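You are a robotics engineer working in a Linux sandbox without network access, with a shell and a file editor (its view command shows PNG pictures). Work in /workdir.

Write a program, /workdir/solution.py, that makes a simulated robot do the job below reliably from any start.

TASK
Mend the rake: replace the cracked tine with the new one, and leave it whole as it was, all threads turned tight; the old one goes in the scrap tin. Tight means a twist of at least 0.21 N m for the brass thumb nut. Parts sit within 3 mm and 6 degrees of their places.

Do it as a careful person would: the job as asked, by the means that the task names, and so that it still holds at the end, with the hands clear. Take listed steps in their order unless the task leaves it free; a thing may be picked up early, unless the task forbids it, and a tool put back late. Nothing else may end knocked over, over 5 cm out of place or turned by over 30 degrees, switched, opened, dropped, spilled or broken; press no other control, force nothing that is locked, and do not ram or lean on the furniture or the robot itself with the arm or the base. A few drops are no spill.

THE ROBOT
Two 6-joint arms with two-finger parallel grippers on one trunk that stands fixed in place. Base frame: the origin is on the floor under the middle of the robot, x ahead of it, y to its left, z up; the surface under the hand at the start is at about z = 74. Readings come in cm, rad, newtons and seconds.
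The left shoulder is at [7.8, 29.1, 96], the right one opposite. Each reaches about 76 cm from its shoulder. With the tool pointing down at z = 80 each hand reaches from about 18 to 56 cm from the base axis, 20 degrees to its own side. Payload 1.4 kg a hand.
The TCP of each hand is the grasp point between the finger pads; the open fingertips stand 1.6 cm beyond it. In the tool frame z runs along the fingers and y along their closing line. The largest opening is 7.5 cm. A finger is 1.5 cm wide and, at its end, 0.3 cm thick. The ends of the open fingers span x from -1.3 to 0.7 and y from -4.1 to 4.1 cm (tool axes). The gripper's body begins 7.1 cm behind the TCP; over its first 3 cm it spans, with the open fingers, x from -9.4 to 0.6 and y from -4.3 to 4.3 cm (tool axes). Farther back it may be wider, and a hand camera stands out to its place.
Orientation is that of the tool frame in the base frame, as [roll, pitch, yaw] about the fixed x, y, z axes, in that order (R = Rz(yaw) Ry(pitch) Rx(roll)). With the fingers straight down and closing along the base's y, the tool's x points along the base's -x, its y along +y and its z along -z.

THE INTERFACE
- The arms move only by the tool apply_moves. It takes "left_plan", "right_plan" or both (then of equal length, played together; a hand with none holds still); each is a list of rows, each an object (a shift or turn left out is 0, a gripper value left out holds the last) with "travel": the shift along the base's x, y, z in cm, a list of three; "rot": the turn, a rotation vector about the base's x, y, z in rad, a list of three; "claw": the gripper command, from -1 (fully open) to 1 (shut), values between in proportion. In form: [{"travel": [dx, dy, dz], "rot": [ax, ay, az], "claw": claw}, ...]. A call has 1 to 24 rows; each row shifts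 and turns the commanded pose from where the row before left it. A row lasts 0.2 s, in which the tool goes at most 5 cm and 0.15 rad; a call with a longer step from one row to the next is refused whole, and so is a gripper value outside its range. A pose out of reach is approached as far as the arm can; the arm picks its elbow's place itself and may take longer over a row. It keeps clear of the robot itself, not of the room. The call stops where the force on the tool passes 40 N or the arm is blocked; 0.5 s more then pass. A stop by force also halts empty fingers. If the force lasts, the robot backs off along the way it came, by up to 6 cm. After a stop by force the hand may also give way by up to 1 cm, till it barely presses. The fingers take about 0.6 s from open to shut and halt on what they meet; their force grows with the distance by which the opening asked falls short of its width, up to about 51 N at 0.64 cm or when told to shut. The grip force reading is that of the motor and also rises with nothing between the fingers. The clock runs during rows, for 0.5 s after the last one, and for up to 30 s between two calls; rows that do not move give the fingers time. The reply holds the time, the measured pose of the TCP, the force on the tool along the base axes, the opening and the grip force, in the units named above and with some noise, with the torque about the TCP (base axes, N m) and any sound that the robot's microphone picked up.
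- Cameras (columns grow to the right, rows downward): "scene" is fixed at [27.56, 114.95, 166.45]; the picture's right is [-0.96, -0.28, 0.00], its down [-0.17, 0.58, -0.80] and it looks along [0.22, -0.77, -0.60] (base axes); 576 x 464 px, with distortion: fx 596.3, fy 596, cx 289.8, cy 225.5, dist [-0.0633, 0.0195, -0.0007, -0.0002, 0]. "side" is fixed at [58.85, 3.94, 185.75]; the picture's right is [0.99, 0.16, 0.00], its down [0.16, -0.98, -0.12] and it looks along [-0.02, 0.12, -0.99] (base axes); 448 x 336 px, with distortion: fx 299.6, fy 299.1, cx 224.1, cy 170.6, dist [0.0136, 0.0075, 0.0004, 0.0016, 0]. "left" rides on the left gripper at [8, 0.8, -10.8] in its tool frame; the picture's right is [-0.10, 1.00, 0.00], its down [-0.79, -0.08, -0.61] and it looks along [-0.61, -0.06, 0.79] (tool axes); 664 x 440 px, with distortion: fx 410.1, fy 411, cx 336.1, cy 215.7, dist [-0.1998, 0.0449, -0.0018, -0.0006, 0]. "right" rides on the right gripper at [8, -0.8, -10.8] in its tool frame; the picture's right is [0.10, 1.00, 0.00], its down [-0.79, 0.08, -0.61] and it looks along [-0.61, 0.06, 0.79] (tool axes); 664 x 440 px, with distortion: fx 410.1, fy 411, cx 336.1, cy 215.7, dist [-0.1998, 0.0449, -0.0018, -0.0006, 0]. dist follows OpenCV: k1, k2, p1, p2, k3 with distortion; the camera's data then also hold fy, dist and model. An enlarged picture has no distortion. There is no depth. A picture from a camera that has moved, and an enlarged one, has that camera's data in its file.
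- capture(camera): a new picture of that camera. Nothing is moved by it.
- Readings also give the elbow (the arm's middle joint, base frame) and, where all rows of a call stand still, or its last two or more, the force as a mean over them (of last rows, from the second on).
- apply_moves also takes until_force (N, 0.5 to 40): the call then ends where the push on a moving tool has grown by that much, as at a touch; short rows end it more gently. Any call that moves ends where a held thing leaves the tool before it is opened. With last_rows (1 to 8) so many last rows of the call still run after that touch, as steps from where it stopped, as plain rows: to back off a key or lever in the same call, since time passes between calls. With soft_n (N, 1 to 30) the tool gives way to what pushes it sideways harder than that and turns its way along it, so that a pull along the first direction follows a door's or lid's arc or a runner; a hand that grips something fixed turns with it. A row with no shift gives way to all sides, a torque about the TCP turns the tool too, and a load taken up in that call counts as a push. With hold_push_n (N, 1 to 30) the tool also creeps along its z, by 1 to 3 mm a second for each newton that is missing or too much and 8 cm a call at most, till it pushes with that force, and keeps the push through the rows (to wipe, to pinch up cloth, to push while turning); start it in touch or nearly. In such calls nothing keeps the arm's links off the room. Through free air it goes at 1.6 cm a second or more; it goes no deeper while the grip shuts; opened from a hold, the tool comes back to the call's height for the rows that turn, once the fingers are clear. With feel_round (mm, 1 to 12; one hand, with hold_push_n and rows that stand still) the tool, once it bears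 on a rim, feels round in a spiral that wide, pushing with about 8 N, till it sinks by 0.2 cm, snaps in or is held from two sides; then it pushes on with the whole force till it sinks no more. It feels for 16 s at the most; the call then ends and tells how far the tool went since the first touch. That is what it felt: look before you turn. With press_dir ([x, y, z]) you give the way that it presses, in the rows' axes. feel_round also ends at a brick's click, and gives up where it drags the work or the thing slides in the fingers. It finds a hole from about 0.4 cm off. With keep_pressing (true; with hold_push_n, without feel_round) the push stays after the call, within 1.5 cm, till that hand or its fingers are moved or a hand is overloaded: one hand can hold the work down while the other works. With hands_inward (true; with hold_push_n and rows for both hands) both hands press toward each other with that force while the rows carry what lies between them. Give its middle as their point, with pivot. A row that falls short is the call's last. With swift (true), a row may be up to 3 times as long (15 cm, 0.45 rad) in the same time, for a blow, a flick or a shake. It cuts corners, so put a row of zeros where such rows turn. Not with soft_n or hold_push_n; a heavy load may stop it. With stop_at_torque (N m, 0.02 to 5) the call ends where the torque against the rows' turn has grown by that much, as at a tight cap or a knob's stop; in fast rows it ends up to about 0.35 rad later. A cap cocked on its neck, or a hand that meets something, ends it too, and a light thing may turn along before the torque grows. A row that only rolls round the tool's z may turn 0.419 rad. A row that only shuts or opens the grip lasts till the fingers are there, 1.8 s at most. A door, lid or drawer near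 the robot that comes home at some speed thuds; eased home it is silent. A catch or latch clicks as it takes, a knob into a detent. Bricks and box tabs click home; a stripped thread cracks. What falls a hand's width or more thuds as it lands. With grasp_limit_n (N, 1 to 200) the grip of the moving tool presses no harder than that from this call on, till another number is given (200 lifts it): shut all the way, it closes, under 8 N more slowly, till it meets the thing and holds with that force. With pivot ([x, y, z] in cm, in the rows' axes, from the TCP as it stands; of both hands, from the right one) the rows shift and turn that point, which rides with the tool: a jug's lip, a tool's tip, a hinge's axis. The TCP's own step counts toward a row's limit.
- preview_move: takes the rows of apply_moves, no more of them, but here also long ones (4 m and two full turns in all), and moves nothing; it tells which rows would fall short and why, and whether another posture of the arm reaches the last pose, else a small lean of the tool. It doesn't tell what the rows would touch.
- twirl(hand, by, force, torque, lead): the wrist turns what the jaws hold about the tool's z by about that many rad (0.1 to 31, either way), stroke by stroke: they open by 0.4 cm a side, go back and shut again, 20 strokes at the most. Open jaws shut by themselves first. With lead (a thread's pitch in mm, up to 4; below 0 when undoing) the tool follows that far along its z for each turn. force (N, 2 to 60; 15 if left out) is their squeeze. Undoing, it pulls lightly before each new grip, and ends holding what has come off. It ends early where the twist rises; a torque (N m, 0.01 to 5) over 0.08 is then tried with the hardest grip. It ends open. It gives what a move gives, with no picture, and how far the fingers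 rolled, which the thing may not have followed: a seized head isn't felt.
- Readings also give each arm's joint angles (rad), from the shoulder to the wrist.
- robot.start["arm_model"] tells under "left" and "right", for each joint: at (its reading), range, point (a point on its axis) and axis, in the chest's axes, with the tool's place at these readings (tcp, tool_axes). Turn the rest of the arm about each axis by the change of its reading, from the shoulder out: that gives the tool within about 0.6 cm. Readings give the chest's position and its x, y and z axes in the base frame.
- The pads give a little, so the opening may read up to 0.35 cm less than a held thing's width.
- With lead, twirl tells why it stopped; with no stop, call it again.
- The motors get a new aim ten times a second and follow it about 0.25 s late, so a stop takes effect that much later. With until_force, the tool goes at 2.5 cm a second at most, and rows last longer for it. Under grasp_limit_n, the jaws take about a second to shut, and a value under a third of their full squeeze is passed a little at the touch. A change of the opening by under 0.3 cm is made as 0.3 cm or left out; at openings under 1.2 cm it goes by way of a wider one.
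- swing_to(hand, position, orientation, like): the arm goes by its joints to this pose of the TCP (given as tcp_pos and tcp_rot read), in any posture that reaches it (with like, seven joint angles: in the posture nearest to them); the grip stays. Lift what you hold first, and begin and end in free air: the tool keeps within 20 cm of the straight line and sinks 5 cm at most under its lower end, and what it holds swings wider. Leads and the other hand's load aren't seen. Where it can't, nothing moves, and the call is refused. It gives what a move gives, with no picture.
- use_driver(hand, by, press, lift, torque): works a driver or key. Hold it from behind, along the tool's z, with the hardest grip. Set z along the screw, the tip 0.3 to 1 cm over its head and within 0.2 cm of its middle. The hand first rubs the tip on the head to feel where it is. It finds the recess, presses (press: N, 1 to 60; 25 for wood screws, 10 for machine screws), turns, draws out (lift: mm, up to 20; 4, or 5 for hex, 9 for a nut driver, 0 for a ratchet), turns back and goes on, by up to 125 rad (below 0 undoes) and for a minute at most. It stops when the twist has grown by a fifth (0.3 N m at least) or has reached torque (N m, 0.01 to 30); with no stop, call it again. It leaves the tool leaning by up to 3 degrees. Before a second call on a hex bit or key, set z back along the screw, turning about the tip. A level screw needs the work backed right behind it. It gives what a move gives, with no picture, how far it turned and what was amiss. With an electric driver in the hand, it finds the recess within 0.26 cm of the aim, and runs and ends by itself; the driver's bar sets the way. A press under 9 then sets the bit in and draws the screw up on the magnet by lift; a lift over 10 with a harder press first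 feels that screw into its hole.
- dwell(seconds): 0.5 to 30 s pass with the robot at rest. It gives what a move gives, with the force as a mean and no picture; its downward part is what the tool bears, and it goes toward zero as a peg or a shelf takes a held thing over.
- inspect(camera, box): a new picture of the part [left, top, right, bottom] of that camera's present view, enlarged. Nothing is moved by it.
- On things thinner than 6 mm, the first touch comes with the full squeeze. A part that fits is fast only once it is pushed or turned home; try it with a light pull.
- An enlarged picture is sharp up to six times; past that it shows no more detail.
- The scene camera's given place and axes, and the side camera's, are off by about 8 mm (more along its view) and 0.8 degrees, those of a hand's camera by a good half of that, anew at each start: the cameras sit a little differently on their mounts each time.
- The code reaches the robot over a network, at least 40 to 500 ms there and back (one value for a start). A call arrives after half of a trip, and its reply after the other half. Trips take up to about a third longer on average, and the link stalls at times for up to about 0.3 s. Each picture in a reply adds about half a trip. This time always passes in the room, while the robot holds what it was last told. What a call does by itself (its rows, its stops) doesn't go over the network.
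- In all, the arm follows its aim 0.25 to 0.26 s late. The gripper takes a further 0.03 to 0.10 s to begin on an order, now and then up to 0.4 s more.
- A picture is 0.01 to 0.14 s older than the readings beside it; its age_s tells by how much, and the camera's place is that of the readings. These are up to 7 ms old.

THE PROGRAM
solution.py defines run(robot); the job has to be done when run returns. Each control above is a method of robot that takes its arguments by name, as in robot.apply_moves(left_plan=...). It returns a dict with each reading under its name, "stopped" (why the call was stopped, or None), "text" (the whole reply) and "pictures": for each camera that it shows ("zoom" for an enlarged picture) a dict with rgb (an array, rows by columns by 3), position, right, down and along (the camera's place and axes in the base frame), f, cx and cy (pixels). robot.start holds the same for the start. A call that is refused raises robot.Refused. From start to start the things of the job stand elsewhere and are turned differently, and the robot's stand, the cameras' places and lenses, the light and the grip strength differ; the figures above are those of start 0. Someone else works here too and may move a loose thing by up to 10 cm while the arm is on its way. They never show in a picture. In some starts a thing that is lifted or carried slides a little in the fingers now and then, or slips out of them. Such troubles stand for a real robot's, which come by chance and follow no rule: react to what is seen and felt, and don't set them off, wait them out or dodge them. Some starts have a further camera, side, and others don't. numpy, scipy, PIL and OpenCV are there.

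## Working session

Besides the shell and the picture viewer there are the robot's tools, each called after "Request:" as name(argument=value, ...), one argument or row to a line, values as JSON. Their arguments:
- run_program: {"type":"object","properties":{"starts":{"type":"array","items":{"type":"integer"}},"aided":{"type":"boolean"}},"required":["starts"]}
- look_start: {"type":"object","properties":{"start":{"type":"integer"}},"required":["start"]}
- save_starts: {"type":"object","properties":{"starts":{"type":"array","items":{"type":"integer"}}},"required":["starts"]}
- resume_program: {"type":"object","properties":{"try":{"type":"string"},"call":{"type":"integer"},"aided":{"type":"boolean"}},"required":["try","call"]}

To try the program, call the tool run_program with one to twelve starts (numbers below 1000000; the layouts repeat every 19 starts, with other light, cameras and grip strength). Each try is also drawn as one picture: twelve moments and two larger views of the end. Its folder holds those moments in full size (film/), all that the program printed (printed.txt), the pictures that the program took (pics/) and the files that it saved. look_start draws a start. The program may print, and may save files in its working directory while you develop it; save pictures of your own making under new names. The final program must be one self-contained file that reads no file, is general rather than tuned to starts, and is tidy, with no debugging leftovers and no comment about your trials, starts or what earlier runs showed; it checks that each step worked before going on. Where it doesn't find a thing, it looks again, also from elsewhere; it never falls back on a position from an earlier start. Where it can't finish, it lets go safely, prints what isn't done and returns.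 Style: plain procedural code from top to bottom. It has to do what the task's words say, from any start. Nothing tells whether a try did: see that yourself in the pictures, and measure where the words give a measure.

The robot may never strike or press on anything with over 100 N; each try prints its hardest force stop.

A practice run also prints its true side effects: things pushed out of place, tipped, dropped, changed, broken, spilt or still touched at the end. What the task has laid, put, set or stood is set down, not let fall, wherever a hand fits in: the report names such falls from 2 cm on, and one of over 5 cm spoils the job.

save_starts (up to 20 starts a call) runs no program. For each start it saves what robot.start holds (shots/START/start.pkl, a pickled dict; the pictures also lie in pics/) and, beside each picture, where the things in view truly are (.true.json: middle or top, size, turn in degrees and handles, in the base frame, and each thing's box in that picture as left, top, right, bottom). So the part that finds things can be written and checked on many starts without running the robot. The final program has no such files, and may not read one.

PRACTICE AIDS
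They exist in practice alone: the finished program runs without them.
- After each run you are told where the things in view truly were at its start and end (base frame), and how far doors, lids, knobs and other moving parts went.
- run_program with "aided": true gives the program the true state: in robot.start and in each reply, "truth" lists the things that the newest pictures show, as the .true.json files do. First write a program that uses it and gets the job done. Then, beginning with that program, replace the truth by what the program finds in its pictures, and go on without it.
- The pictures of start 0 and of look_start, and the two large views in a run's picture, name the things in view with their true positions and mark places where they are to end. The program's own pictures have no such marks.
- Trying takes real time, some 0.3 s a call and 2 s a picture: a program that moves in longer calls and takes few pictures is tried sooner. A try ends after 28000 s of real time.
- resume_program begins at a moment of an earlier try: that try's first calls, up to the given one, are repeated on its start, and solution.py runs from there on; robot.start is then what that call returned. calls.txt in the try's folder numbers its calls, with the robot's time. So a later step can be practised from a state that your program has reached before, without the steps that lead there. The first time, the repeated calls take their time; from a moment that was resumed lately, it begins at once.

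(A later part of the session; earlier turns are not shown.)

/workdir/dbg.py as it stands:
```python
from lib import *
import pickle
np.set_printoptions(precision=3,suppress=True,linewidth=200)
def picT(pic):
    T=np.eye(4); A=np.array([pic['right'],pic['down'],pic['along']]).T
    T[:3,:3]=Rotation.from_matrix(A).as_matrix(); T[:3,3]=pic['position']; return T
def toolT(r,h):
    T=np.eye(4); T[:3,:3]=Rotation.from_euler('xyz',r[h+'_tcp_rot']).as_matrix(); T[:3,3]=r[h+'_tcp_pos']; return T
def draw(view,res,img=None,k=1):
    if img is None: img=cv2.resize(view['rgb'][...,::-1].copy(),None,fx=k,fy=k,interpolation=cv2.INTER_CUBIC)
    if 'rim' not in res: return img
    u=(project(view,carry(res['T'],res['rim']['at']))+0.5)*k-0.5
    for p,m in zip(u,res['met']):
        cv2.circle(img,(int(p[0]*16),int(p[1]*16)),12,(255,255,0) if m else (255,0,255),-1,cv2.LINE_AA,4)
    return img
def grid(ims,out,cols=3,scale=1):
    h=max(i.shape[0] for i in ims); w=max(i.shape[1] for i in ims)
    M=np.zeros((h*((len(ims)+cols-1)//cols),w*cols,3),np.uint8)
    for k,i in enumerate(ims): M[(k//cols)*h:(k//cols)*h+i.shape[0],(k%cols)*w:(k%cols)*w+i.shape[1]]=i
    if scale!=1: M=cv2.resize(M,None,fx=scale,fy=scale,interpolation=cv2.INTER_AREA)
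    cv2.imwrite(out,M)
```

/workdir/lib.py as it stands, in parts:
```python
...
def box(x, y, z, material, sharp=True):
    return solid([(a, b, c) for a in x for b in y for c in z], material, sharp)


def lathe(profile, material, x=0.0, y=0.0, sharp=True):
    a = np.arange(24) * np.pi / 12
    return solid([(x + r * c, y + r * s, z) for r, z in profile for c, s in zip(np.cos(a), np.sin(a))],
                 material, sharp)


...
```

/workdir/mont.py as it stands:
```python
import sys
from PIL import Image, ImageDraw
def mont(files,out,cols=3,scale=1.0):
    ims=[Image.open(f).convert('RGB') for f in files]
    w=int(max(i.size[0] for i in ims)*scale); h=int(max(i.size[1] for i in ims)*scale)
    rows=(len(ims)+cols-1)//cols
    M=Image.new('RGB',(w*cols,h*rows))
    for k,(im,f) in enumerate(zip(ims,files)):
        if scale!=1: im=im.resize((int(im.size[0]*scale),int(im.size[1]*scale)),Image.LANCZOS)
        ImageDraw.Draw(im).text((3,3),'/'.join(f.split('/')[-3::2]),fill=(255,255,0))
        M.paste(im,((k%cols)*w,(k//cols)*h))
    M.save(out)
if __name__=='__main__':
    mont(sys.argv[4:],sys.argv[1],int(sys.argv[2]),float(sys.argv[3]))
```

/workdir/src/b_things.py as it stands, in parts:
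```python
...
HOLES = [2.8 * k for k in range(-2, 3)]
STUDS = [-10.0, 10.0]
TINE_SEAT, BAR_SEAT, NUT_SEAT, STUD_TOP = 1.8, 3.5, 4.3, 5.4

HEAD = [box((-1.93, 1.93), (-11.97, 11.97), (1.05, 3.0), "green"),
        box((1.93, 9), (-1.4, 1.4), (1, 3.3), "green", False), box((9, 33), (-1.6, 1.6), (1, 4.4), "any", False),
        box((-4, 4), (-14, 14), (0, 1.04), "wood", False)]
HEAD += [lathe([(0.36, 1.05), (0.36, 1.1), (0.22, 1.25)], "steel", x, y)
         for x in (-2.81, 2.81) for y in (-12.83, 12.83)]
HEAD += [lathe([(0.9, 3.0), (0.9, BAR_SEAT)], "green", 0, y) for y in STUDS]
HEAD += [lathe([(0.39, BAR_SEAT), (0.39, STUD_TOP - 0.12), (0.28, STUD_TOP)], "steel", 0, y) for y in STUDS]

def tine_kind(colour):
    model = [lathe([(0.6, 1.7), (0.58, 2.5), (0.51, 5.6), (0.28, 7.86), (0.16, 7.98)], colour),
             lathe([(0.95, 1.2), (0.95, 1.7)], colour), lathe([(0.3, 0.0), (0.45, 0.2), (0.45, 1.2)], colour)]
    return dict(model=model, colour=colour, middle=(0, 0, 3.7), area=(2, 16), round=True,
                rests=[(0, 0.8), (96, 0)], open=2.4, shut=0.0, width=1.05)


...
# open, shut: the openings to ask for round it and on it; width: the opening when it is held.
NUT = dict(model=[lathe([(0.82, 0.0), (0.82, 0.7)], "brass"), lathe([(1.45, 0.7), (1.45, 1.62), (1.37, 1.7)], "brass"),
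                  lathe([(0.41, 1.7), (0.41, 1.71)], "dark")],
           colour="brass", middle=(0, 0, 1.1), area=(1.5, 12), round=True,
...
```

```bash
cd /workdir && grep -v "stroke \|pull" runs/016_start1/log.txt | cut -c1-220 | sed -n 1,260p
```

```text
===== find the rake, the new tine and the tin
KEEP at call 0 cpu 0
      [1 calibrate] share 0.95 n 150 x [0.11 0.19 -0.47] [-0.19 -0.03 0.26]
      [2 calibrate] share 0.92 n 145 x [0.11 0.20 -0.46] [-0.20 -0.02 0.28]
      [3 calibrate] share 0.95 n 150 x [0.12 0.20 -0.46] [-0.19 -0.05 0.28]
      [4 calibrate] share 0.98 n 145 x [0.70 -0.57 -0.63] [0.09 -0.04 0.00]
      [5 sight_rake] share 0.82 n 104 x [-0.66 -0.74 0.53] [1.64 0.06 0.98]
      [6 calibrate] share 0.95 n 151 x [0.11 0.19 -0.47] [-0.20 -0.03 0.26]
      [7 calibrate] share 0.91 n 143 x [0.11 0.20 -0.47] [-0.20 -0.01 0.28]
      [8 calibrate] share 0.90 n 142 x [0.11 0.19 -0.46] [-0.19 -0.04 0.27]
      [9 calibrate] share 0.96 n 143 x [0.71 -0.59 -0.63] [-0.02 -0.08 0.02]
      [10 sight_rake] share 0.82 n 128 x [-0.98 -0.48 0.56] [1.62 0.12 3.16]
      [11 calibrate] share 0.95 n 151 x [0.11 0.19 -0.47] [-0.19 -0.04 0.26]
      [12 calibrate] share 0.91 n 144 x [0.11 0.19 -0.46] [-0.21 -0.03 0.27]
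      [13 calibrate] share 0.95 n 150 x [0.12 0.19 -0.46] [-0.20 -0.05 0.27]
      [14 calibrate] share 0.97 n 146 x [0.71 -0.58 -0.62] [0.03 -0.11 0.02]
      [15 sight_rake] share 0.87 n 112 x [-0.61 -0.69 0.52] [1.59 -0.03 1.00]
      [16 calibrate] share 0.97 n 153 x [0.12 0.19 -0.47] [-0.19 -0.04 0.27]
      [17 sight_rake] share 0.90 n 117 x [-1.66 1.46 1.19] [-3.49 -0.18 -2.13]
      [18 calibrate] share 0.97 n 145 x [0.71 -0.58 -0.62] [0.04 -0.11 0.01]
      [19 calibrate] share 0.94 n 141 x [0.70 -0.55 -0.63] [0.16 -0.04 0.02]
      [20 calibrate] share 0.94 n 141 x [0.70 -0.57 -0.63] [0.11 -0.04 0.02]
      [21 calibrate] share 0.96 n 152 x [0.11 0.19 -0.47] [-0.19 -0.04 0.26]
      [22 calibrate] share 0.91 n 144 x [0.11 0.20 -0.46] [-0.20 -0.03 0.28]
      [23 calibrate] share 0.95 n 150 x [0.12 0.20 -0.46] [-0.20 -0.05 0.28]
      [24 calibrate] share 0.98 n 147 x [0.71 -0.58 -0.63] [0.03 -0.10 0.01]
      [25 sight_rake] share 0.85 n 110 x [-0.63 -0.68 0.52] [1.68 0.21 1.15]
      [26 calibrate] share 0.98 n 154 x [0.12 0.19 -0.47] [-0.19 -0.05 0.27]
      [27 sight_rake] share 0.93 n 121 x [-1.86 1.78 1.28] [-3.26 -0.50 -3.79]
      [28 calibrate] share 0.97 n 145 x [0.71 -0.58 -0.62] [0.07 -0.09 0.00]
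      [29 calibrate] share 0.91 n 136 x [0.71 -0.54 -0.61] [0.21 -0.09 0.03]
      [30 calibrate] share 0.94 n 141 x [0.70 -0.57 -0.63] [0.10 -0.07 0.02]
      [31 calibrate] share 0.95 n 151 x [0.11 0.19 -0.46] [-0.18 -0.04 0.24]
      [32 sight_rake] share 0.89 n 155 x [-1.32 1.09 1.06] [-3.62 -0.12 -3.12]
      [33 calibrate] share 0.96 n 143 x [0.70 -0.57 -0.62] [0.06 -0.04 0.05]
      [34 calibrate] share 0.91 n 136 x [0.68 -0.56 -0.64] [0.13 0.06 -0.00]
      [35 sight_rake] share 0.81 n 113 x [-0.13 -0.71 0.57] [1.59 0.46 -1.14]
rake [49.53 5.01 74.00] [0.00 0.00 0.37] ([-0.06 0.30 0.05 3.62 0.06 1.12] [0.06 -0.30 -0.06 -1.59 -0.47 1.49])
      [36 locate] share 0.85 n 327 x [-0.19 0.04 0.22] [0.59 -0.53 0.21]
      [37 locate] share 0.90 n 218 x [0.13 -0.10 -0.31] [-0.22 -0.23 -0.28]
      [38 recognise] share 0.92 n 85 x [-0.19 0.01 -0.04] [-0.20 -0.21 -1.31]
      [39 recognise] share 0.49 n 52 x [0.06 -0.00 0.97] [-0.03 4.11 -2.46]
      [40 recognise] share 0.26 n 30 x [-0.74 0.04 0.24] [0.01 0.57 -2.46]
      [41 recognise] share 0.26 n 31 x [-0.81 0.03 0.33] [0.08 0.33 -12.30]
      [42 locate] share 0.85 n 163 x [0.10 -0.33 0.04] [-0.19 -0.14 0.31]
      [43 recognise] share 0.65 n 97 x [0.07 -0.09 -0.19] [-0.99 3.72 -0.56]
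      [44 recognise] share 0.65 n 97 x [0.07 -0.09 -0.18] [-0.82 3.75 4.45]
      [45 recognise] share 0.65 n 97 x [0.07 -0.09 -0.18] [-1.14 3.68 -5.53]
      [46 recognise] share 0.66 n 99 x [0.07 -0.09 -0.19] [-0.69 3.78 9.41]
surveyed ((new tine {true [38.9, -9.7, 78.8] yaw -79.0 tilt 0 err [-0.03 -0.03 -0.04] tilt 0 age 0}) (scrap tin {true [58.5, -21.0, 75.5] yaw -90.0 tilt 0 err [0.42 -0.01 -0.19] tilt 4 age 0}))
===== take the right nut off
KEEP at call 140 cpu 11
strokes right 20 0 112
      [47 locate] share 0.93 n 169 x [-0.22 0.36 -0.04] [0.33 0.25 0.14]
free spot [40.59 -1.85 74.00] 0.18
strokes right 20 0 112
      [49 locate] share 0.90 n 345 x [0.15 -0.11 0.20] [-0.20 -0.28 -0.34]
      [50 look_again] share 0.95 n 195 x [-0.17 -0.01 0.15] [-0.24 0.58 -0.90]
reached c150 t272 [48.94 -4.92 80.66] lead [-0.05 -0.26 -0.49] F (0.20 0.40 0.50) Tz 0.03 w 3.91 0N right nut [-0.06 -0.06 -0.04] {true [49.5, -5.0, 79.1] yaw -90.0 tilt 0 err [-0.17 -0.01 0.20] tilt 1 age 4}
      [51 locate] share 0.84 n 296 x [0.02 0.03 -0.07] [0.22 -0.32 0.10]
      [52 gauge_nut] share 0.93 n 233 x [-0.06 -0.01 0.03] [-0.09 0.56 -0.24]
   gauge [-0.25 -0.02 0.19] {true [49.5, -5.0, 79.1] yaw -90.0 tilt 0 err [-0.00 -0.00 0.24] tilt 0 age 0}
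      [53 locate] share 0.86 n 310 x [-0.10 0.17 0.03] [0.05 0.00 0.24]
      [54 gauge_nut] share 0.94 n 236 x [-0.14 -0.00 0.08] [-0.14 0.30 -1.32]
   gauge [-0.15 -0.00 0.27] {true [49.5, -5.0, 79.3] yaw -5.0 tilt 0 err [-0.00 -0.00 0.12] tilt 0 age 0}
      [55 locate] share 0.86 n 302 x [-0.04 0.02 0.05] [-0.25 0.44 -0.00]
      [56 gauge_nut] share 0.97 n 245 x [-0.17 0.01 0.13] [-0.06 0.34 1.37]
   gauge [-0.18 0.01 0.40] {true [49.5, -5.0, 79.5] yaw 80.0 tilt 0 err [-0.00 -0.00 0.05] tilt 0 age 0}
      [57 locate] share 0.84 n 305 x [0.02 -0.01 0.01] [-0.16 0.12 -0.07]
      [58 gauge_nut] share 0.96 n 243 x [-0.17 -0.00 0.13] [-0.07 0.27 -0.50]
   gauge [-0.18 -0.00 0.53] {true [49.5, -5.0, 79.6] yaw 166.0 tilt 0 err [-0.00 -0.00 0.08] tilt 0 age 0}
      [59 locate] share 0.83 n 305 x [-0.02 0.03 0.03] [-0.05 0.12 0.01]
      [60 gauge_nut] share 0.97 n 246 x [-0.18 -0.01 0.14] [0.04 0.28 -0.94]
   gauge [-0.18 -0.01 0.67] {true [49.5, -5.0, 79.8] yaw -106.0 tilt 0 err [-0.00 -0.00 0.02] tilt 0 age 0}
  lift c228 t490 [49.68 -5.77 83.41] lead [0.04 0.33 0.72] F (0.10 -0.20 -1.50) Tz 0.03 w 2.87 50N [0.00 0.00 0.50] [-0.00 -0.00 -0.00] {true [49.5, -5.0, 79.8] yaw -106.0 tilt 0 err [-0.07 -0.31 2.33] tilt 1 age 19}
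      [61 look_at_load] share 0.90 n 176 x [-0.06 -0.10 0.12] [-0.36 0.01 0.54]
letting go c240 t507 [40.90 -2.28 76.12] lead [-0.03 0.06 -0.10] F (-2.30 -0.70 -0.90) Tz -0.05 w 2.87 51N {true [40.8, -1.8, 78.8] yaw -19.0 tilt 0 err [-0.16 -0.02 -3.83] tilt 0 age 10}
      [62 look_again] share 0.98 n 200 x [-0.11 0.07 -0.00] [0.04 0.54 4.18]
let go c243 t509 [40.78 -2.44 79.03] lead [0.09 0.22 0.49] F (-4.40 -3.10 -2.50) Tz -0.04 w 3.86 0N {true [40.8, -1.6, 74.8] yaw -20.0 tilt 0 err [-0.27 -0.15 0.17] tilt 1 age 0}
===== take the left nut off
KEEP at call 243 cpu 15
strokes left 20 -105 7
      [63 locate] share 0.90 n 164 x [-0.17 0.00 0.09] [0.02 0.20 -0.00]
free spot [40.46 14.95 74.00] 0.08
strokes left 20 -105 7
      [65 locate] share 0.81 n 160 x [0.08 0.02 0.14] [-0.13 0.31 0.44]
      [66 look_again] share 0.93 n 196 x [0.04 0.19 0.18] [0.49 -1.04 1.03]
reached c258 t541 [49.65 15.72 80.64] lead [0.03 0.05 -0.05] F (-2.20 0.10 0.60) Tz -0.01 w 3.91 0N left nut [-0.03 0.01 0.01] {true [49.5, 15.0, 79.1] yaw -90.0 tilt 0 err [0.05 0.19 0.23] tilt 1 age 4}
      [67 locate] share 0.87 n 174 x [-0.06 -0.13 -0.06] [0.04 -0.13 -0.08]
      [68 gauge_nut] share 0.93 n 236 x [0.03 0.11 0.07] [-0.01 -0.11 0.23]
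   gauge [0.09 0.31 0.25] {true [49.5, 15.0, 79.1] yaw -90.0 tilt 0 err [0.00 0.00 0.30] tilt 0 age 0}
      [69 locate] share 0.65 n 133 x [-0.02 -0.04 -0.11] [0.01 0.22 -0.28]
      [70 gauge_nut] share 0.89 n 227 x [0.06 0.23 0.14] [-0.34 -0.94 0.77]
   gauge [0.08 0.22 0.39] {true [49.5, 15.0, 79.3] yaw 1.0 tilt 0 err [0.00 0.00 0.24] tilt 0 age 0}
      [71 locate] share 0.57 n 117 x [0.01 0.02 0.05] [0.18 -0.00 -0.11]
      [72 gauge_nut] share 0.90 n 230 x [0.05 0.23 0.13] [-0.58 -0.85 0.84]
   gauge [0.06 0.21 0.52] {true [49.5, 15.0, 79.5] yaw 92.0 tilt 0 err [0.00 0.00 0.17] tilt 0 age 0}
      [73 locate] share 0.58 n 120 x [0.01 -0.01 0.04] [0.29 -0.08 -0.04]
      [74 gauge_nut] share 0.92 n 238 x [0.05 0.25 0.14] [-0.54 -0.73 1.12]
   gauge [0.07 0.24 0.66] {true [49.5, 15.0, 79.6] yaw -176.0 tilt 0 err [0.00 0.00 0.21] tilt 0 age 0}
      [75 locate] share 0.56 n 120 x [-0.00 0.05 0.04] [-0.15 -0.14 0.14]
      [76 gauge_nut] share 0.94 n 241 x [0.05 0.23 0.14] [-0.20 -0.66 0.82]
   gauge [0.07 0.22 0.79] {true [49.5, 15.0, 79.8] yaw -83.0 tilt 0 err [0.00 0.00 0.14] tilt 0 age 0}
  lift c334 t754 [48.60 15.20 83.52] lead [0.41 -0.12 0.78] F (0.40 0.10 -0.80) Tz -0.02 w 2.90 42N [0.00 0.00 0.50] [0.00 0.00 0.00] {true [49.5, 15.0, 79.8] yaw -83.0 tilt 0 err [-0.25 0.19 2.38] tilt 1 age 16}
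      [77 look_at_load] share 0.89 n 191 x [-0.38 0.10 0.20] [0.62 0.81 0.04]
letting go c346 t770 [40.25 14.80 76.16] lead [0.02 0.02 -0.14] F (0.20 1.00 1.40) Tz -0.08 w 2.90 42N {true [40.2, 15.3, 78.3] yaw 6.0 tilt 2 err [0.35 -0.38 -3.28] tilt 0 age 10}
      [78 look_again] share 0.99 n 203 x [0.15 0.08 0.04] [0.27 -0.10 1.30]
let go c349 t772 [40.06 14.98 79.17] lead [0.21 -0.16 0.35] F (-2.90 1.50 -0.60) Tz 0.01 w 3.91 0N {true [40.8, 14.8, 74.8] yaw 5.0 tilt 0 err [-0.10 0.20 0.27] tilt 0 age 0}
===== take the keeper bar off
KEEP at call 349 cpu 19
      [79 locate] share 0.95 n 119 x [-0.07 -0.00 -0.06] [-0.25 0.35 0.13]
free spot [34.86 14.92 74.00] 0.16
take keeper bar left ([49.53 5.54 79.03] yaw -89.63 lean 25.00)
      [81 locate] share 0.71 n 160 x [-0.02 0.02 0.33] [-0.27 0.12 0.16]
      [82 look_again] share 1.00 n 51 x [-0.02 0.03 0.02] [-0.16 -0.21 0.07]
reached c361 t794 [49.49 5.59 79.06] lead [0.10 -0.06 0.15] F (-1.00 0.60 -0.20) Tz 0.05 w 4.80 0N keeper bar [0.01 -0.02 -0.01] {true [49.4, 4.9, 77.9] yaw -90.0 tilt 0 err [0.08 0.13 0.02] tilt 0 age 4}
  lift c363 t796 [49.51 5.60 79.21] lead [0.08 -0.07 1.00] F (0.30 -0.90 -3.00) Tz 0.01 w 3.16 44N [0.00 0.00 7.30] [0.00 0.00 0.00] {true [49.4, 4.9, 77.9] yaw -90.0 tilt 0 err [0.09 0.18 0.15] tilt 0 age 6}
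  lift c364 t798 [49.51 5.61 80.13] lead [0.10 -0.12 1.08] F (1.20 -0.30 -2.70) Tz -0.03 w 3.16 45N [0.03 -0.05 7.17] [-0.00 -0.11 0.16] {true [49.4, 4.9, 77.9] yaw -90.0 tilt 0 err [0.09 0.19 1.07] tilt 0 age 7}
  lift c365 t799 [49.52 5.61 81.22] lead [0.11 -0.17 0.99] F (0.20 0.00 -1.70) Tz -0.05 w 3.16 44N [0.03 -0.06 6.25] [-0.23 -0.22 0.21] {true [49.4, 4.9, 77.9] yaw -90.0 tilt 0 err [0.09 0.20 2.15] tilt 0 age 8}
  lift c366 t800 [49.42 5.61 82.28] lead [0.23 -0.22 0.93] F (2.50 -0.80 -1.90) Tz -0.02 w 3.16 44N [0.02 -0.06 5.16] [-0.34 -0.47 0.21] {true [49.4, 4.9, 77.9] yaw -90.0 tilt 0 err [-0.01 0.20 3.21] tilt 0 age 9}
  lift c367 t802 [49.52 5.53 83.34] lead [0.23 -0.19 0.87] F (1.40 -1.30 -0.80) Tz -0.01 w 3.16 44N [0.12 -0.06 4.10] [-0.34 -0.42 0.13] {true [49.4, 4.9, 77.9] yaw -90.0 tilt 0 err [0.10 0.11 4.28] tilt 0 age 10}
  lift c368 t803 [49.45 5.65 84.07] lead [0.32 -0.29 1.14] F (1.50 -0.40 -2.00) Tz -0.03 w 3.16 44N [0.02 0.02 3.04] [-0.11 -0.20 -0.08] {true [49.4, 4.9, 77.9] yaw -90.0 tilt 0 err [0.03 0.24 5.01] tilt 0 age 11}
  lift c369 t805 [49.53 5.56 85.13] lead [0.31 -0.28 1.08] F (3.00 0.40 -1.40) Tz -0.03 w 3.16 44N [0.09 -0.10 2.31] [-0.22 -0.35 -0.18] {true [49.4, 4.9, 77.9] yaw -90.0 tilt 0 err [0.11 0.14 6.07] tilt 0 age 12}
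  lift c370 t806 [49.52 5.53 86.14] lead [0.33 -0.26 1.07] F (-0.70 0.30 -1.90) Tz -0.02 w 3.16 44N [0.01 -0.01 1.25] [-0.11 -0.09 -0.24] {true [49.4, 4.9, 77.9] yaw -90.0 tilt 0 err [0.10 0.11 7.08] tilt 0 age 13}
      [83 look_at_load] share 0.97 n 164 x [-0.11 -0.29 -0.03] [-0.10 -0.26 -0.03]
letting go c384 t827 [35.07 15.57 75.66] lead [-0.02 0.03 -0.15] F (0.60 -0.60 0.20) Tz 0.02 w 3.16 44N {true [34.6, 15.2, 78.5] yaw -90.0 tilt 1 err [0.39 -0.36 -4.02] tilt 1 age 11}
      [84 look_again] share 0.92 n 143 x [0.13 0.21 -0.15] [1.05 -0.30 -0.00]
let go c387 t829 [34.77 15.65 78.79] lead [0.28 -0.05 0.22] F (-2.20 0.40 -1.40) Tz 0.03 w 4.76 0N {true [35.1, 15.1, 74.4] yaw -90.0 tilt 0 err [0.02 -0.05 -0.07] tilt 0 age 0}
===== put the cracked tine in the tin
KEEP at call 387 cpu 20
take cracked tine right ([48.91 2.21 80.81] yaw 0.37 lean 45.00)
      [85 locate] share 0.88 n 370 x [0.02 0.07 0.12] [0.72 0.05 0.32]
      [86 look_again] share 0.78 n 86 x [-0.02 -0.00 -0.01] [-0.03 -0.59 -0.02]
reached c396 t847 [48.87 2.23 80.75] lead [0.12 0.04 -0.10] F (-1.70 -0.80 -0.20) Tz -0.05 w 2.37 0N cracked tine [0.00 -0.02 0.05] {true [49.5, 2.2, 79.8] yaw -90.0 tilt 0 err [-0.02 -0.00 -0.01] tilt 1 age 3}
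  lift c398 t849 [48.88 2.31 81.14] lead [0.11 -0.04 0.51] F (4.10 4.90 -2.60) Tz 0.04 w 0.99 52N [0.00 0.00 2.30] [0.00 -0.00 -0.00] {true [49.5, 2.2, 79.8] yaw -90.0 tilt 0 err [-0.06 0.07 0.30] tilt 0 age 5}
  lift c399 t850 [48.91 2.09 82.07] lead [0.10 0.07 0.58] F (-1.00 0.00 -0.10) Tz 0.01 w 0.99 51N [0.03 -0.14 1.99] [0.16 -0.24 -0.11] {true [49.5, 2.2, 79.8] yaw -90.0 tilt 0 err [-0.03 -0.15 1.23] tilt 0 age 6}
  lift c400 t852 [48.92 2.09 83.02] lead [0.09 0.13 0.63] F (0.50 0.70 -0.70) Tz -0.03 w 0.99 51N [0.00 0.08 1.06] [0.28 -0.35 0.01] {true [49.5, 2.2, 79.8] yaw -90.0 tilt 0 err [-0.02 -0.16 2.18] tilt 0 age 7}
lay 3.20 ([58.86 -20.25 77.54] yaw 67.63 lean 32.21)
      [87 look_again] share 0.69 n 30 x [0.05 -0.48 -1.01] [0.34 -0.79 1.33]
      [88 look_at_load] share 0.95 n 67 x [-0.06 0.04 -0.11] [-0.67 -0.26 0.52]
laying c413 t874 [59.10 -20.86 77.36] lead [-0.07 -0.04 -0.10] F (6.30 2.40 -0.50) Tz -0.04 w 0.99 50N {true [59.2, -20.1, 83.2] yaw -22.0 tilt 59 err [0.00 -1.45 -6.89] tilt 59 age 9}
      [89 locate] share 0.96 n 24 x [0.23 -0.37 -0.10] [-1.80 -0.22 -0.57]
      [90 locate] share 0.96 n 24 x [0.38 -0.39 0.01] [-1.95 0.22 -0.20]
      [91 recognise] share 0.95 n 183 x [-0.42 0.17 0.28] [-2.09 0.47 -4.00]
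      [92 recognise] share 0.53 n 102 x [-0.40 -0.63 0.31] [-1.34 -0.19 -1.85]
      [93 recognise] share 0.95 n 181 x [-0.43 0.17 0.29] [-2.08 0.76 5.93]
      [94 recognise] share 0.55 n 108 x [-0.42 -0.37 0.32] [-3.94 -0.32 5.75]
===== set the new tine in
KEEP at call 421 cpu 22
take new tine right ([38.43 -10.09 79.78] yaw 28.69 lean 45.09)
      [95 locate] share 0.86 n 164 x [-0.12 0.08 -0.06] [-0.33 0.16 0.13]
      [96 look_again] share 0.66 n 79 x [0.21 0.05 -0.08] [0.46 -0.02 -0.13]
reached c431 t902 [38.63 -10.00 79.64] lead [-0.16 -0.13 -0.05] F (0.80 0.00 0.00) Tz -0.04 w 2.37 0N new tine [0.01 -0.05 0.04] {true [38.9, -9.7, 78.8] yaw -79.0 tilt 0 err [0.18 0.02 -0.12] tilt 0 age 5}
  lift c433 t905 [38.41 -10.17 80.39] lead [0.06 0.04 0.20] F (0.00 0.30 -1.00) Tz 0.00 w 0.97 51N [0.00 0.00 2.30] [0.00 -0.00 -0.00] {true [38.9, -9.7, 78.8] yaw -79.0 tilt 0 err [0.03 -0.07 0.69] tilt 0 age 7}
  lift c434 t906 [38.45 -10.20 81.27] lead [0.14 0.14 0.32] F (0.00 -0.30 -1.00) Tz -0.02 w 0.97 51N [0.15 0.09 1.49] [0.05 -0.10 0.00] {true [38.9, -9.7, 78.8] yaw -79.0 tilt 0 err [0.07 -0.10 1.57] tilt 0 age 8}
  lift c435 t908 [38.52 -10.14 82.03] lead [0.16 0.18 0.32] F (-0.30 0.10 -1.90) Tz -0.02 w 0.97 51N [0.11 0.12 0.61] [0.25 -0.32 0.09] {true [38.9, -9.7, 78.8] yaw -79.0 tilt 0 err [0.14 -0.04 2.33] tilt 0 age 9}
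      [97 locate] share 0.83 n 165 x [0.05 -0.29 0.11] [0.01 0.65 -0.13]
      [98 look_at_load] share 0.78 n 55 x [-0.08 0.15 -0.08] [-0.44 -0.41 -0.04]
line up c438 t913 [44.89 1.80 83.02] lead [0.11 -0.05 -0.11] F (-2.30 -1.20 0.30) Tz 0.00 w 0.97 51N {true [44.8, 2.4, 82.2] yaw -16.0 tilt 2 err [-0.01 0.30 -0.16] tilt 1 age 0}
      [99 locate] share 0.90 n 103 x [-0.01 -0.07 -0.03] [-0.10 -0.11 -0.05]
      [100 look_at_load] share 0.92 n 24 x [-0.03 -0.21 0.12] [0.59 0.22 0.01]
      [101 look_at_load] share 0.96 n 20 x [-0.03 -0.23 0.10] [1.47 0.31 0.01]
TROUBLE the hand's camera does not make out the new tine
KEEP at call 443 cpu 24
      [102 locate] share 0.83 n 152 x [-0.14 0.22 -0.01] [0.30 0.14 0.51]
      [103 look_at_load] share 0.79 n 56 x [0.00 0.03 -0.00] [0.01 -0.05 -0.02]
line up c447 t921 [45.42 1.08 83.79] lead [-0.15 0.00 -0.33] F (1.40 -0.40 1.20) Tz 0.03 w 0.97 51N {true [45.3, 1.6, 82.9] yaw -17.0 tilt 1 err [0.01 0.41 -0.09] tilt 1 age 0}
      [104 locate] share 0.92 n 78 x [0.20 -0.23 0.04] [-0.77 0.06 -1.01]
      [105 look_at_load] share 0.82 n 35 x [0.06 -0.02 -0.06] [0.01 -0.05 -0.03]
line up c452 t926 [48.46 1.80 82.62] lead [0.72 -0.33 -0.34] F (-7.40 -2.10 0.20) Tz 0.00 w 0.97 51N {true [48.4, 2.4, 81.8] yaw -16.0 tilt 1 err [-0.03 0.30 -0.21] tilt 1 age 0}
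lined up c462 t938 [49.46 1.29 82.83] lead [0.18 0.14 0.40] F (0.10 -0.60 -1.10) Tz 0.03 w 0.97 51N [0.06 0.05 0.02] {true [48.4, 2.4, 81.8] yaw -16.0 tilt 1 err [1.00 -0.23 -0.02] tilt 1 age 10}
sunk c467 t945 [49.78 1.51 81.77] lead [-0.57 -0.24 -1.22] F (6.50 1.70 2.10) Tz 0.00 w 0.97 51N 0.94 [-0.31 -0.26 -0.94] {true [48.4, 2.4, 81.8] yaw -16.0 tilt 1 err [1.33 0.00 -1.06] tilt 1 age 15}
sunk c469 t951 [49.80 1.62 81.71] lead [-0.72 -0.64 -1.61] F (-0.90 -0.70 2.60) Tz -0.05 w 0.97 51N 0.89 [-0.31 -0.44 -0.89] {true [48.4, 2.4, 81.8] yaw -16.0 tilt 1 err [1.34 0.13 -1.11] tilt 2 age 17}
sunk c470 t956 [49.82 1.66 81.72] lead [-0.74 -0.68 -1.62] F (2.00 1.60 4.30) Tz 0.04 w 0.97 51N 0.90 [-0.33 -0.48 -0.90] {true [48.4, 2.4, 81.8] yaw -16.0 tilt 1 err [1.36 0.17 -1.10] tilt 2 age 18}
sunk c471 t961 [49.81 1.64 81.71] lead [-0.73 -0.66 -1.61] F (1.70 1.10 3.40) Tz -0.01 w 0.97 51N 0.89 [-0.31 -0.46 -0.89] {true [48.4, 2.4, 81.8] yaw -16.0 tilt 1 err [1.35 0.15 -1.11] tilt 2 age 19}
TROUBLE the tine does not go into its hole
KEEP at call 471 cpu 24
      [106 locate] share 0.86 n 158 x [-0.15 0.08 -0.08] [0.74 -0.04 0.70]
      [107 look_at_load] share 0.83 n 59 x [-0.21 0.18 0.00] [-0.04 0.18 -0.03]
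line up c475 t966 [45.47 0.96 83.67] lead [-0.26 0.25 -0.30] F (-6.20 -2.70 1.40) Tz -0.06 w 0.97 51N {true [45.3, 1.5, 82.7] yaw -16.0 tilt 1 err [-0.09 0.53 -0.08] tilt 1 age 0}
      [108 locate] share 0.85 n 79 x [0.02 0.06 0.00] [-0.18 -0.52 -0.31]
      [109 look_at_load] share 0.90 n 26 x [0.13 -0.10 0.06] [1.39 -0.26 -0.02]
line up c488 t980 [49.82 1.26 83.41] lead [0.07 -0.07 -0.12] F (-5.50 -1.80 0.70) Tz -0.04 w 0.97 51N {true [49.6, 2.0, 82.6] yaw -16.0 tilt 1 err [0.07 0.22 -0.16] tilt 2 age 0}
lined up c491 t984 [49.64 1.19 82.73] lead [-0.03 -0.04 -0.27] F (0.40 -0.30 1.30) Tz 0.00 w 0.97 51N [0.04 0.03 0.06] {true [49.6, 2.0, 82.6] yaw -16.0 tilt 1 err [-0.12 0.13 -0.86] tilt 1 age 3}
sunk c495 t989 [49.86 1.52 81.82] lead [-0.61 -0.41 -1.39] F (2.10 0.20 3.40) Tz -0.03 w 0.97 51N 1.03 [-0.29 -0.33 -1.03] {true [49.6, 2.0, 82.6] yaw -16.0 tilt 1 err [0.12 0.46 -1.77] tilt 1 age 7}
sunk c496 t994 [49.87 1.54 81.82] lead [-0.62 -0.43 -1.39] F (2.00 -0.30 3.40) Tz 0.01 w 0.97 51N 1.04 [-0.30 -0.36 -1.04] {true [49.6, 2.0, 82.6] yaw -16.0 tilt 1 err [0.13 0.48 -1.77] tilt 1 age 8}
sunk c497 t999 [49.93 1.62 81.83] lead [-0.68 -0.51 -1.40] F (1.60 0.40 2.70) Tz -0.01 w 0.97 51N 1.05 [-0.37 -0.45 -1.05] {true [49.6, 2.0, 82.6] yaw -16.0 tilt 1 err [0.19 0.56 -1.75] tilt 2 age 9}
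sunk c498 t1004 [49.84 1.66 81.84] lead [-0.59 -0.55 -1.41] F (4.00 0.90 3.70) Tz 0.05 w 0.97 51N 1.06 [-0.27 -0.50 -1.06] {true [49.6, 2.0, 82.6] yaw -16.0 tilt 1 err [0.10 0.61 -1.74] tilt 2 age 10}
TROUBLE the tine does not go into its hole
KEEP at call 498 cpu 25
      [110 locate] share 0.83 n 153 x [-0.09 0.08 0.01] [0.21 0.46 0.51]
      [111 look_at_load] share 0.81 n 57 x [0.03 0.02 -0.02] [-1.54 0.16 -0.04]
line up c502 t1008 [45.43 1.15 83.64] lead [-0.18 0.01 -0.37] F (1.10 0.20 2.00) Tz 0.05 w 0.97 51N {true [45.3, 1.7, 82.8] yaw -16.0 tilt 1 err [0.03 0.44 -0.18] tilt 2 age 0}
      [112 locate] share 0.86 n 81 x [0.19 -0.15 0.02] [-0.28 0.27 -0.37]
      [113 look_at_load] share 0.89 n 30 x [-0.03 -0.09 0.05] [1.18 0.19 -0.01]
line up c515 t1022 [49.28 1.47 82.52] lead [0.07 -0.02 -0.08] F (-6.40 -1.50 0.50) Tz -0.03 w 0.97 50N {true [49.2, 2.1, 81.7] yaw -14.0 tilt 0 err [-0.07 0.26 -0.12] tilt 1 age 0}
lined up c516 t1024 [49.64 1.27 82.75] lead [0.07 -0.04 -0.09] F (-3.10 0.30 0.30) Tz -0.02 w 0.97 51N [0.00 -0.01 -0.01] {true [49.2, 2.1, 81.7] yaw -14.0 tilt 0 err [0.29 0.05 0.11] tilt 1 age 1}
sunk c521 t1030 [49.85 1.48 81.77] lead [-0.37 -0.55 -1.62] F (2.00 0.10 5.10) Tz 0.01 w 0.97 51N 1.04 [-0.24 -0.26 -1.04] {true [49.2, 2.1, 81.7] yaw -14.0 tilt 0 err [0.51 0.27 -0.87] tilt 1 age 6}
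sunk c522 t1035 [49.92 1.56 81.76] lead [-0.44 -0.63 -1.61] F (1.20 1.30 3.90) Tz -0.01 w 0.97 51N 1.03 [-0.32 -0.34 -1.03] {true [49.2, 2.1, 81.7] yaw -14.0 tilt 0 err [0.58 0.35 -0.88] tilt 1 age 7}
sunk c523 t1040 [49.97 1.60 81.77] lead [-0.49 -0.67 -1.62] F (2.00 0.50 3.40) Tz 0.00 w 0.97 51N 1.04 [-0.39 -0.40 -1.04] {true [49.2, 2.1, 81.7] yaw -14.0 tilt 0 err [0.63 0.39 -0.86] tilt 2 age 8}
sunk c524 t1045 [50.01 1.62 81.78] lead [-0.53 -0.69 -1.63] F (2.00 1.00 4.20) Tz -0.05 w 0.97 50N 1.05 [-0.45 -0.42 -1.05] {true [49.2, 2.1, 81.7] yaw -14.0 tilt 0 err [0.68 0.41 -0.85] tilt 2 age 9}
TROUBLE the tine does not go into its hole
KEEP at call 524 cpu 26
```

```bash
cd /workdir && python3 - <<'E'
import re
p='src/b_things.py'; s=open(p).read()
s=s.replace("TINE_SEAT, BAR_SEAT, NUT_SEAT, STUD_TOP = 1.8, 3.5, 4.3, 5.4","TINE_SEAT, BAR_SEAT, NUT_SEAT, STUD_TOP = 1.8, 3.5, 4.3, 5.6")
s=s.replace('HEAD = [box((-1.93, 1.93), (-11.97, 11.97), (1.05, 3.0), "green"),\n        box((1.93, 9)','HEAD = [box((-1.9, 1.9), (-12, 12), (1.02, 3.0), "green"),\n        box((1.9, 9)')
s=s.replace('(0, 1.04), "wood", False)]','(0, 1.01), "wood", False)]')
s=s.replace('''HEAD += [lathe([(0.36, 1.05), (0.36, 1.1), (0.22, 1.25)], "steel", x, y)
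         for x in (-2.81, 2.81) for y in (-12.83, 12.83)]''','''HEAD += [lathe([(0.36, 1.02), (0.36, 1.1), (0.22, 1.25)], "steel", x, y) for x in (-2.8, 2.8) for y in (-12.8, 12.8)]
HEAD += [lathe([(0.47, 3.0), (0.47, 3.01)], "dark", 0, y) for y in HOLES]''')
s=s.replace('[(0.39, BAR_SEAT), (0.39, STUD_TOP - 0.12), (0.28, STUD_TOP)]','[(0.395, BAR_SEAT), (0.395, STUD_TOP - 0.16), (0.3, STUD_TOP)]')
s=s.replace('''[lathe([(0.6, 1.7), (0.58, 2.5), (0.51, 5.6), (0.28, 7.86), (0.16, 7.98)], colour),
             lathe([(0.95, 1.2), (0.95, 1.7)], colour), lathe([(0.3, 0.0), (0.45, 0.2), (0.45, 1.2)], colour)]''','''[lathe([(0.55, 1.7), (0.54, 5.22), (0.265, 7.82), (0.12, 7.99)], colour),
             lathe([(0.95, 1.2), (0.95, 1.7)], colour), lathe([(0.32, 0.02), (0.455, 0.18), (0.455, 1.2)], colour)]''')
s=s.replace("width=1.05)","width=1.0)")
s=s.replace('''[lathe([(0.82, 0.0), (0.82, 0.7)], "brass"), lathe([(1.45, 0.7), (1.45, 1.62), (1.37, 1.7)], "brass"),
                  lathe([(0.41, 1.7), (0.41, 1.71)], "dark")]''','''[lathe([(0.9, 0.0), (0.9, 0.7)], "brass"), lathe([(1.47, 0.7), (1.47, 1.61), (1.38, 1.7)], "brass"),
                  lathe([(0.425, 1.7), (0.425, 1.71)], "dark")]''')
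open(p,'w').write(s)
E
ls runs/016_start1 | tr '\n' ' ' | cut -c1-1500; cat bundle.py | head -50; python3 mont.py a 2 1 runs/016_start1/n043* runs/016_start1/n087* runs/016_start1/n091* runs/016_start1/n082*
```

```text
calls.txt film film.png log.txt n001_calibrate.jpg n002_calibrate.jpg n003_calibrate.jpg n004_calibrate.jpg n005_sight_rake.jpg n006_calibrate.jpg n007_calibrate.jpg n008_calibrate.jpg n009_calibrate.jpg n010_sight_rake.jpg n011_calibrate.jpg n012_calibrate.jpg n013_calibrate.jpg n014_calibrate.jpg n015_sight_rake.jpg n016_calibrate.jpg n017_sight_rake.jpg n018_calibrate.jpg n019_calibrate.jpg n020_calibrate.jpg n021_calibrate.jpg n022_calibrate.jpg n023_calibrate.jpg n024_calibrate.jpg n025_sight_rake.jpg n026_calibrate.jpg n027_sight_rake.jpg n028_calibrate.jpg n029_calibrate.jpg n030_calibrate.jpg n031_calibrate.jpg n032_sight_rake.jpg n033_calibrate.jpg n034_calibrate.jpg n035_sight_rake.jpg n036_locate.jpg n037_locate.jpg n038_recognise.jpg n039_recognise.jpg n040_recognise.jpg n041_recognise.jpg n042_locate.jpg n043_recognise.jpg n044_recognise.jpg n045_recognise.jpg n046_recognise.jpg n047_locate.jpg n048_map.jpg n049_locate.jpg n050_look_again.jpg n051_locate.jpg n052_gauge_nut.jpg n053_locate.jpg n054_gauge_nut.jpg n055_locate.jpg n056_gauge_nut.jpg n057_locate.jpg n058_gauge_nut.jpg n059_locate.jpg n060_gauge_nut.jpg n061_look_at_load.jpg n062_look_again.jpg n063_locate.jpg n064_map.jpg n065_locate.jpg n066_look_again.jpg n067_locate.jpg n068_gauge_nut.jpg n069_locate.jpg n070_gauge_nut.jpg n071_locate.jpg n072_gauge_nut.jpg n073_locate.jpg n074_gauge_nut.jpg n075_locate.jpg n076_gauge_nut.jpg n077_look_at_load.jpg n078_look_again.jpg n079_locate.jpg n080_map.jpg n0
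from dbg import *
def bind(S,rim):
    """vertex indices + fraction of each outline sample"""
    out=np.zeros((len(rim['at']),3))
    for n in np.unique(rim['part']):
        s=S[n]; k=np.flatnonzero(rim['part']==n); a,b=s['ends'][:,0],s['ends'][:,1]
        d=rim['at'][k][:,None]-a; t=np.clip((d*(b-a)).sum(2)/((b-a)**2).sum(1),0,1)
        e=np.linalg.norm(d-t[...,None]*(b-a),axis=2).argmin(1)
        off=sum(len(x['points']) for x in S[:n])
        ia=np.linalg.norm(a[e][:,None]-s['points'],axis=2).argmin(1); ib=np.linalg.norm(b[e][:,None]-s['points'],axis=2).argmin(1)
        out[k]=np.c_[ia+off,ib+off,t[np.arange(len(k)),e]]
    return out
def bundle(P,sig,groups,iters=5,reach=0.1,verbose=True):
    """groups: list of dict(T, T0, slack, about, shots=[(view, model_fn, others)]) sharing a body pose"""
    keys=list(sig); P=dict(P); P0=dict(P)
    for it in range(iters):
        cache={}
        def model(fn):
            if fn not in cache:
                S=fn(P); V=np.vstack([s['points'] for s in S])
                dV=[(np.vstack([s['points'] for s in fn({**P,k:P[k]+1e-3})])-V)/1e-3 for k in keys]
                cache[fn]=S,np.array(dV)
            return cache[fn]
        H=np.diag([1/sig[k]**2 for k in keys]); g=np.array([(P0[k]-P[k])/sig[k]**2 for k in keys]); keep=[]; rms=[]
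        for G in groups:
            Hp=np.diag(1/np.square(G['slack'])); D=G['T']@inv(G['T0']); x=np.r_[carry(D,G['about'])-G['about'],turn_of(D)]
            gp=-Hp@x; B=np.zeros((6,len(keys)))
            for view,fn,others in G['shots']:
                S,dV=model(fn); rim=outline(view,S,G['T'],others)
                if len(rim['at'])<10: continue
                X=carry(G['T'],rim['at']); u=project(view,X)
                scale=view['f'][0]/np.median(np.linalg.norm(X-view['T'][:3,3],axis=1))
                rc=max(4,int(scale*reach*(1.6 if it<iters/2 else 1)))
                off,tr=find_edges(view,u,rim,rc)
                Jx=np.stack([((project(view,X+1e-3*e)-u)*rim['normal']).sum(1)/1e-3 for e in np.eye(3)],1)
                Jp=np.c_[Jx,np.cross(X-G['about']-x[:3],Jx)]
                bd=bind(S,rim); ia,ib,t=bd[:,0].astype(int),bd[:,1].astype(int),bd[:,2:]
                Jk=np.einsum('knc,nc->nk',dV[:,ia]*(1-t)+dV[:,ib]*t,Jx@G['T'][:3,:3])
                tol=max(0.8,rc/(2 if it<iters/2 else 4)); w=rim['weight']*tr/(1+(off/tol)**2)/(2*tol)**2
                Hp+=Jp.T@(Jp*w[:,None]); gp+=Jp.T@(w*off); B+=Jp.T@(Jk*w[:,None]); H+=Jk.T@(Jk*w[:,None]); g+=Jk.T@(w*off)
                rms.append(np.median(np.abs(off[tr>0.3]))/scale)
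            Hi=np.linalg.inv(Hp); H-=B.T@Hi@B; g-=B.T@Hi@gp; keep.append((G,Hi,gp,B,x))
        dk=np.linalg.solve(H,g)
        for k,d in zip(keys,dk): P[k]+=d
        for G,Hi,gp,B,x in keep: G['x']=x+Hi@(gp-B@dk); G['T']=nudged(G['T0'],G['x'],G['about'])
        if verbose: print(it,'med miss cm',round(np.nanmedian(rms),4))
    sd=np.sqrt(np.diag(np.linalg.inv(H)))
    print({k:(round(float(P[k]),3),round(float(s),3)) for k,s in zip(keys,sd)})
    return PTraceback (most recent call last):
    format = EXTENSION[ext]
             ~~~~~~~~~^^^^^
KeyError: ''

The above exception was the direct cause of the following exception:

Traceback (most recent call last):
  File "/workdir/mont.py", line 14, in <module>
    mont(sys.argv[4:],sys.argv[1],int(sys.argv[2]),float(sys.argv[3]))
    ~~~~^^^^^^^^^^^^^^^^^^^^^^^^^^^^^^^^^^^^^^^^^^^^^^^^^^^^^^^^^^^^^^
  File "/workdir/mont.py", line 12, in mont
    M.save(out)
    ~~~~~~^^^^^
ValueError: unknown file extension: 
```

View /workdir/v/a.jpg

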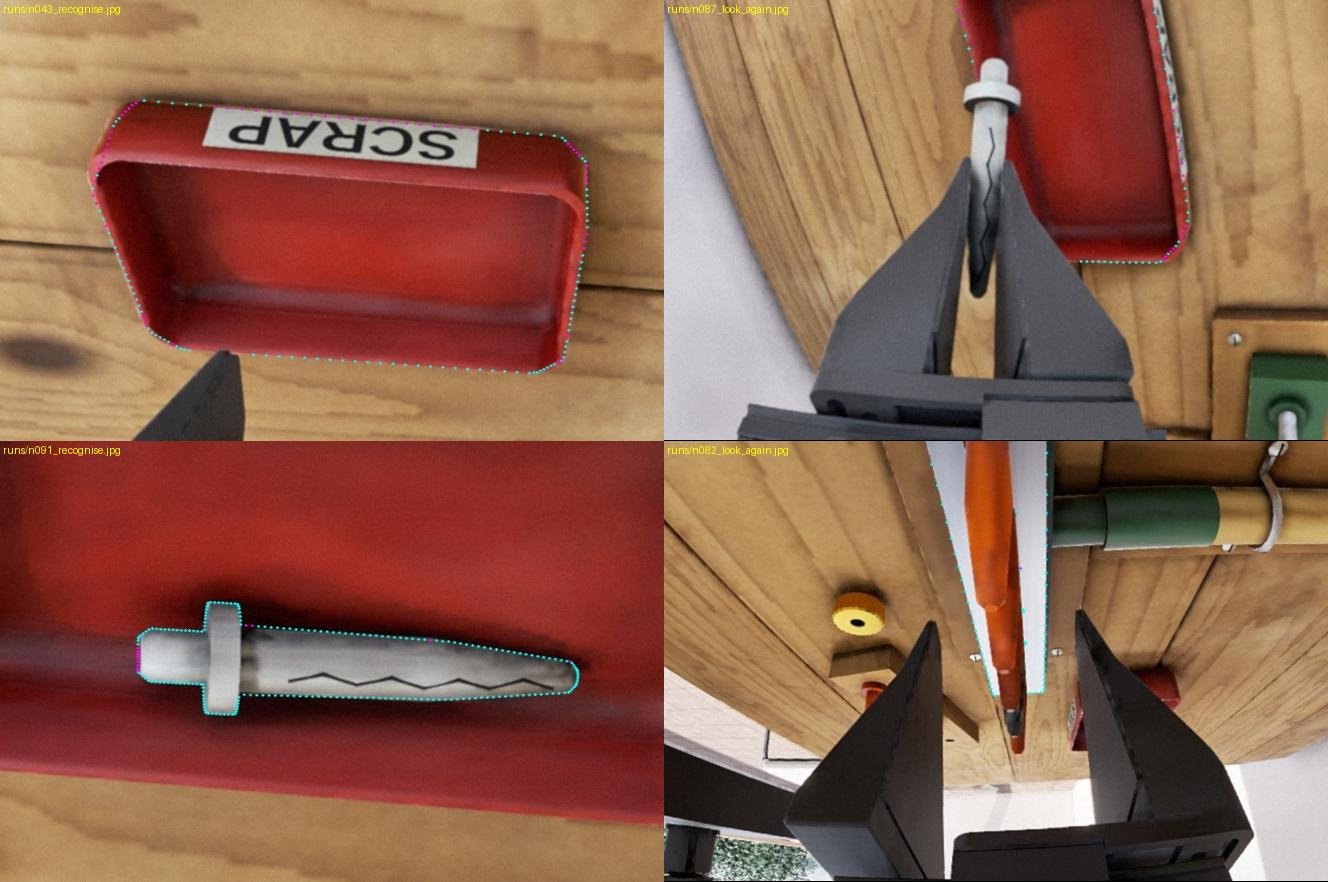

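```bash
cd /workdir && grep -n "STUD_TOP = \|0.47\|0.455\|1.47" src/b_things.py; python3 mont.py v/a.jpg 2 1 runs/016_start1/n043* runs/016_start1/n087* runs/016_start1/n091* runs/016_start1/n082*; ls runs/016_start1/*.pkl | wc -l
```

```text
9:TINE_SEAT, BAR_SEAT, NUT_SEAT, STUD_TOP = 1.8, 3.5, 4.3, 5.6
15:HEAD += [lathe([(0.47, 3.0), (0.47, 3.01)], "dark", 0, y) for y in HOLES]
22:             lathe([(0.95, 1.2), (0.95, 1.7)], colour), lathe([(0.32, 0.02), (0.455, 0.18), (0.455, 1.2)], colour)]
37:NUT = dict(model=[lathe([(0.9, 0.0), (0.9, 0.7)], "brass"), lathe([(1.47, 0.7), (1.47, 1.61), (1.38, 1.7)], "brass"),
120
```

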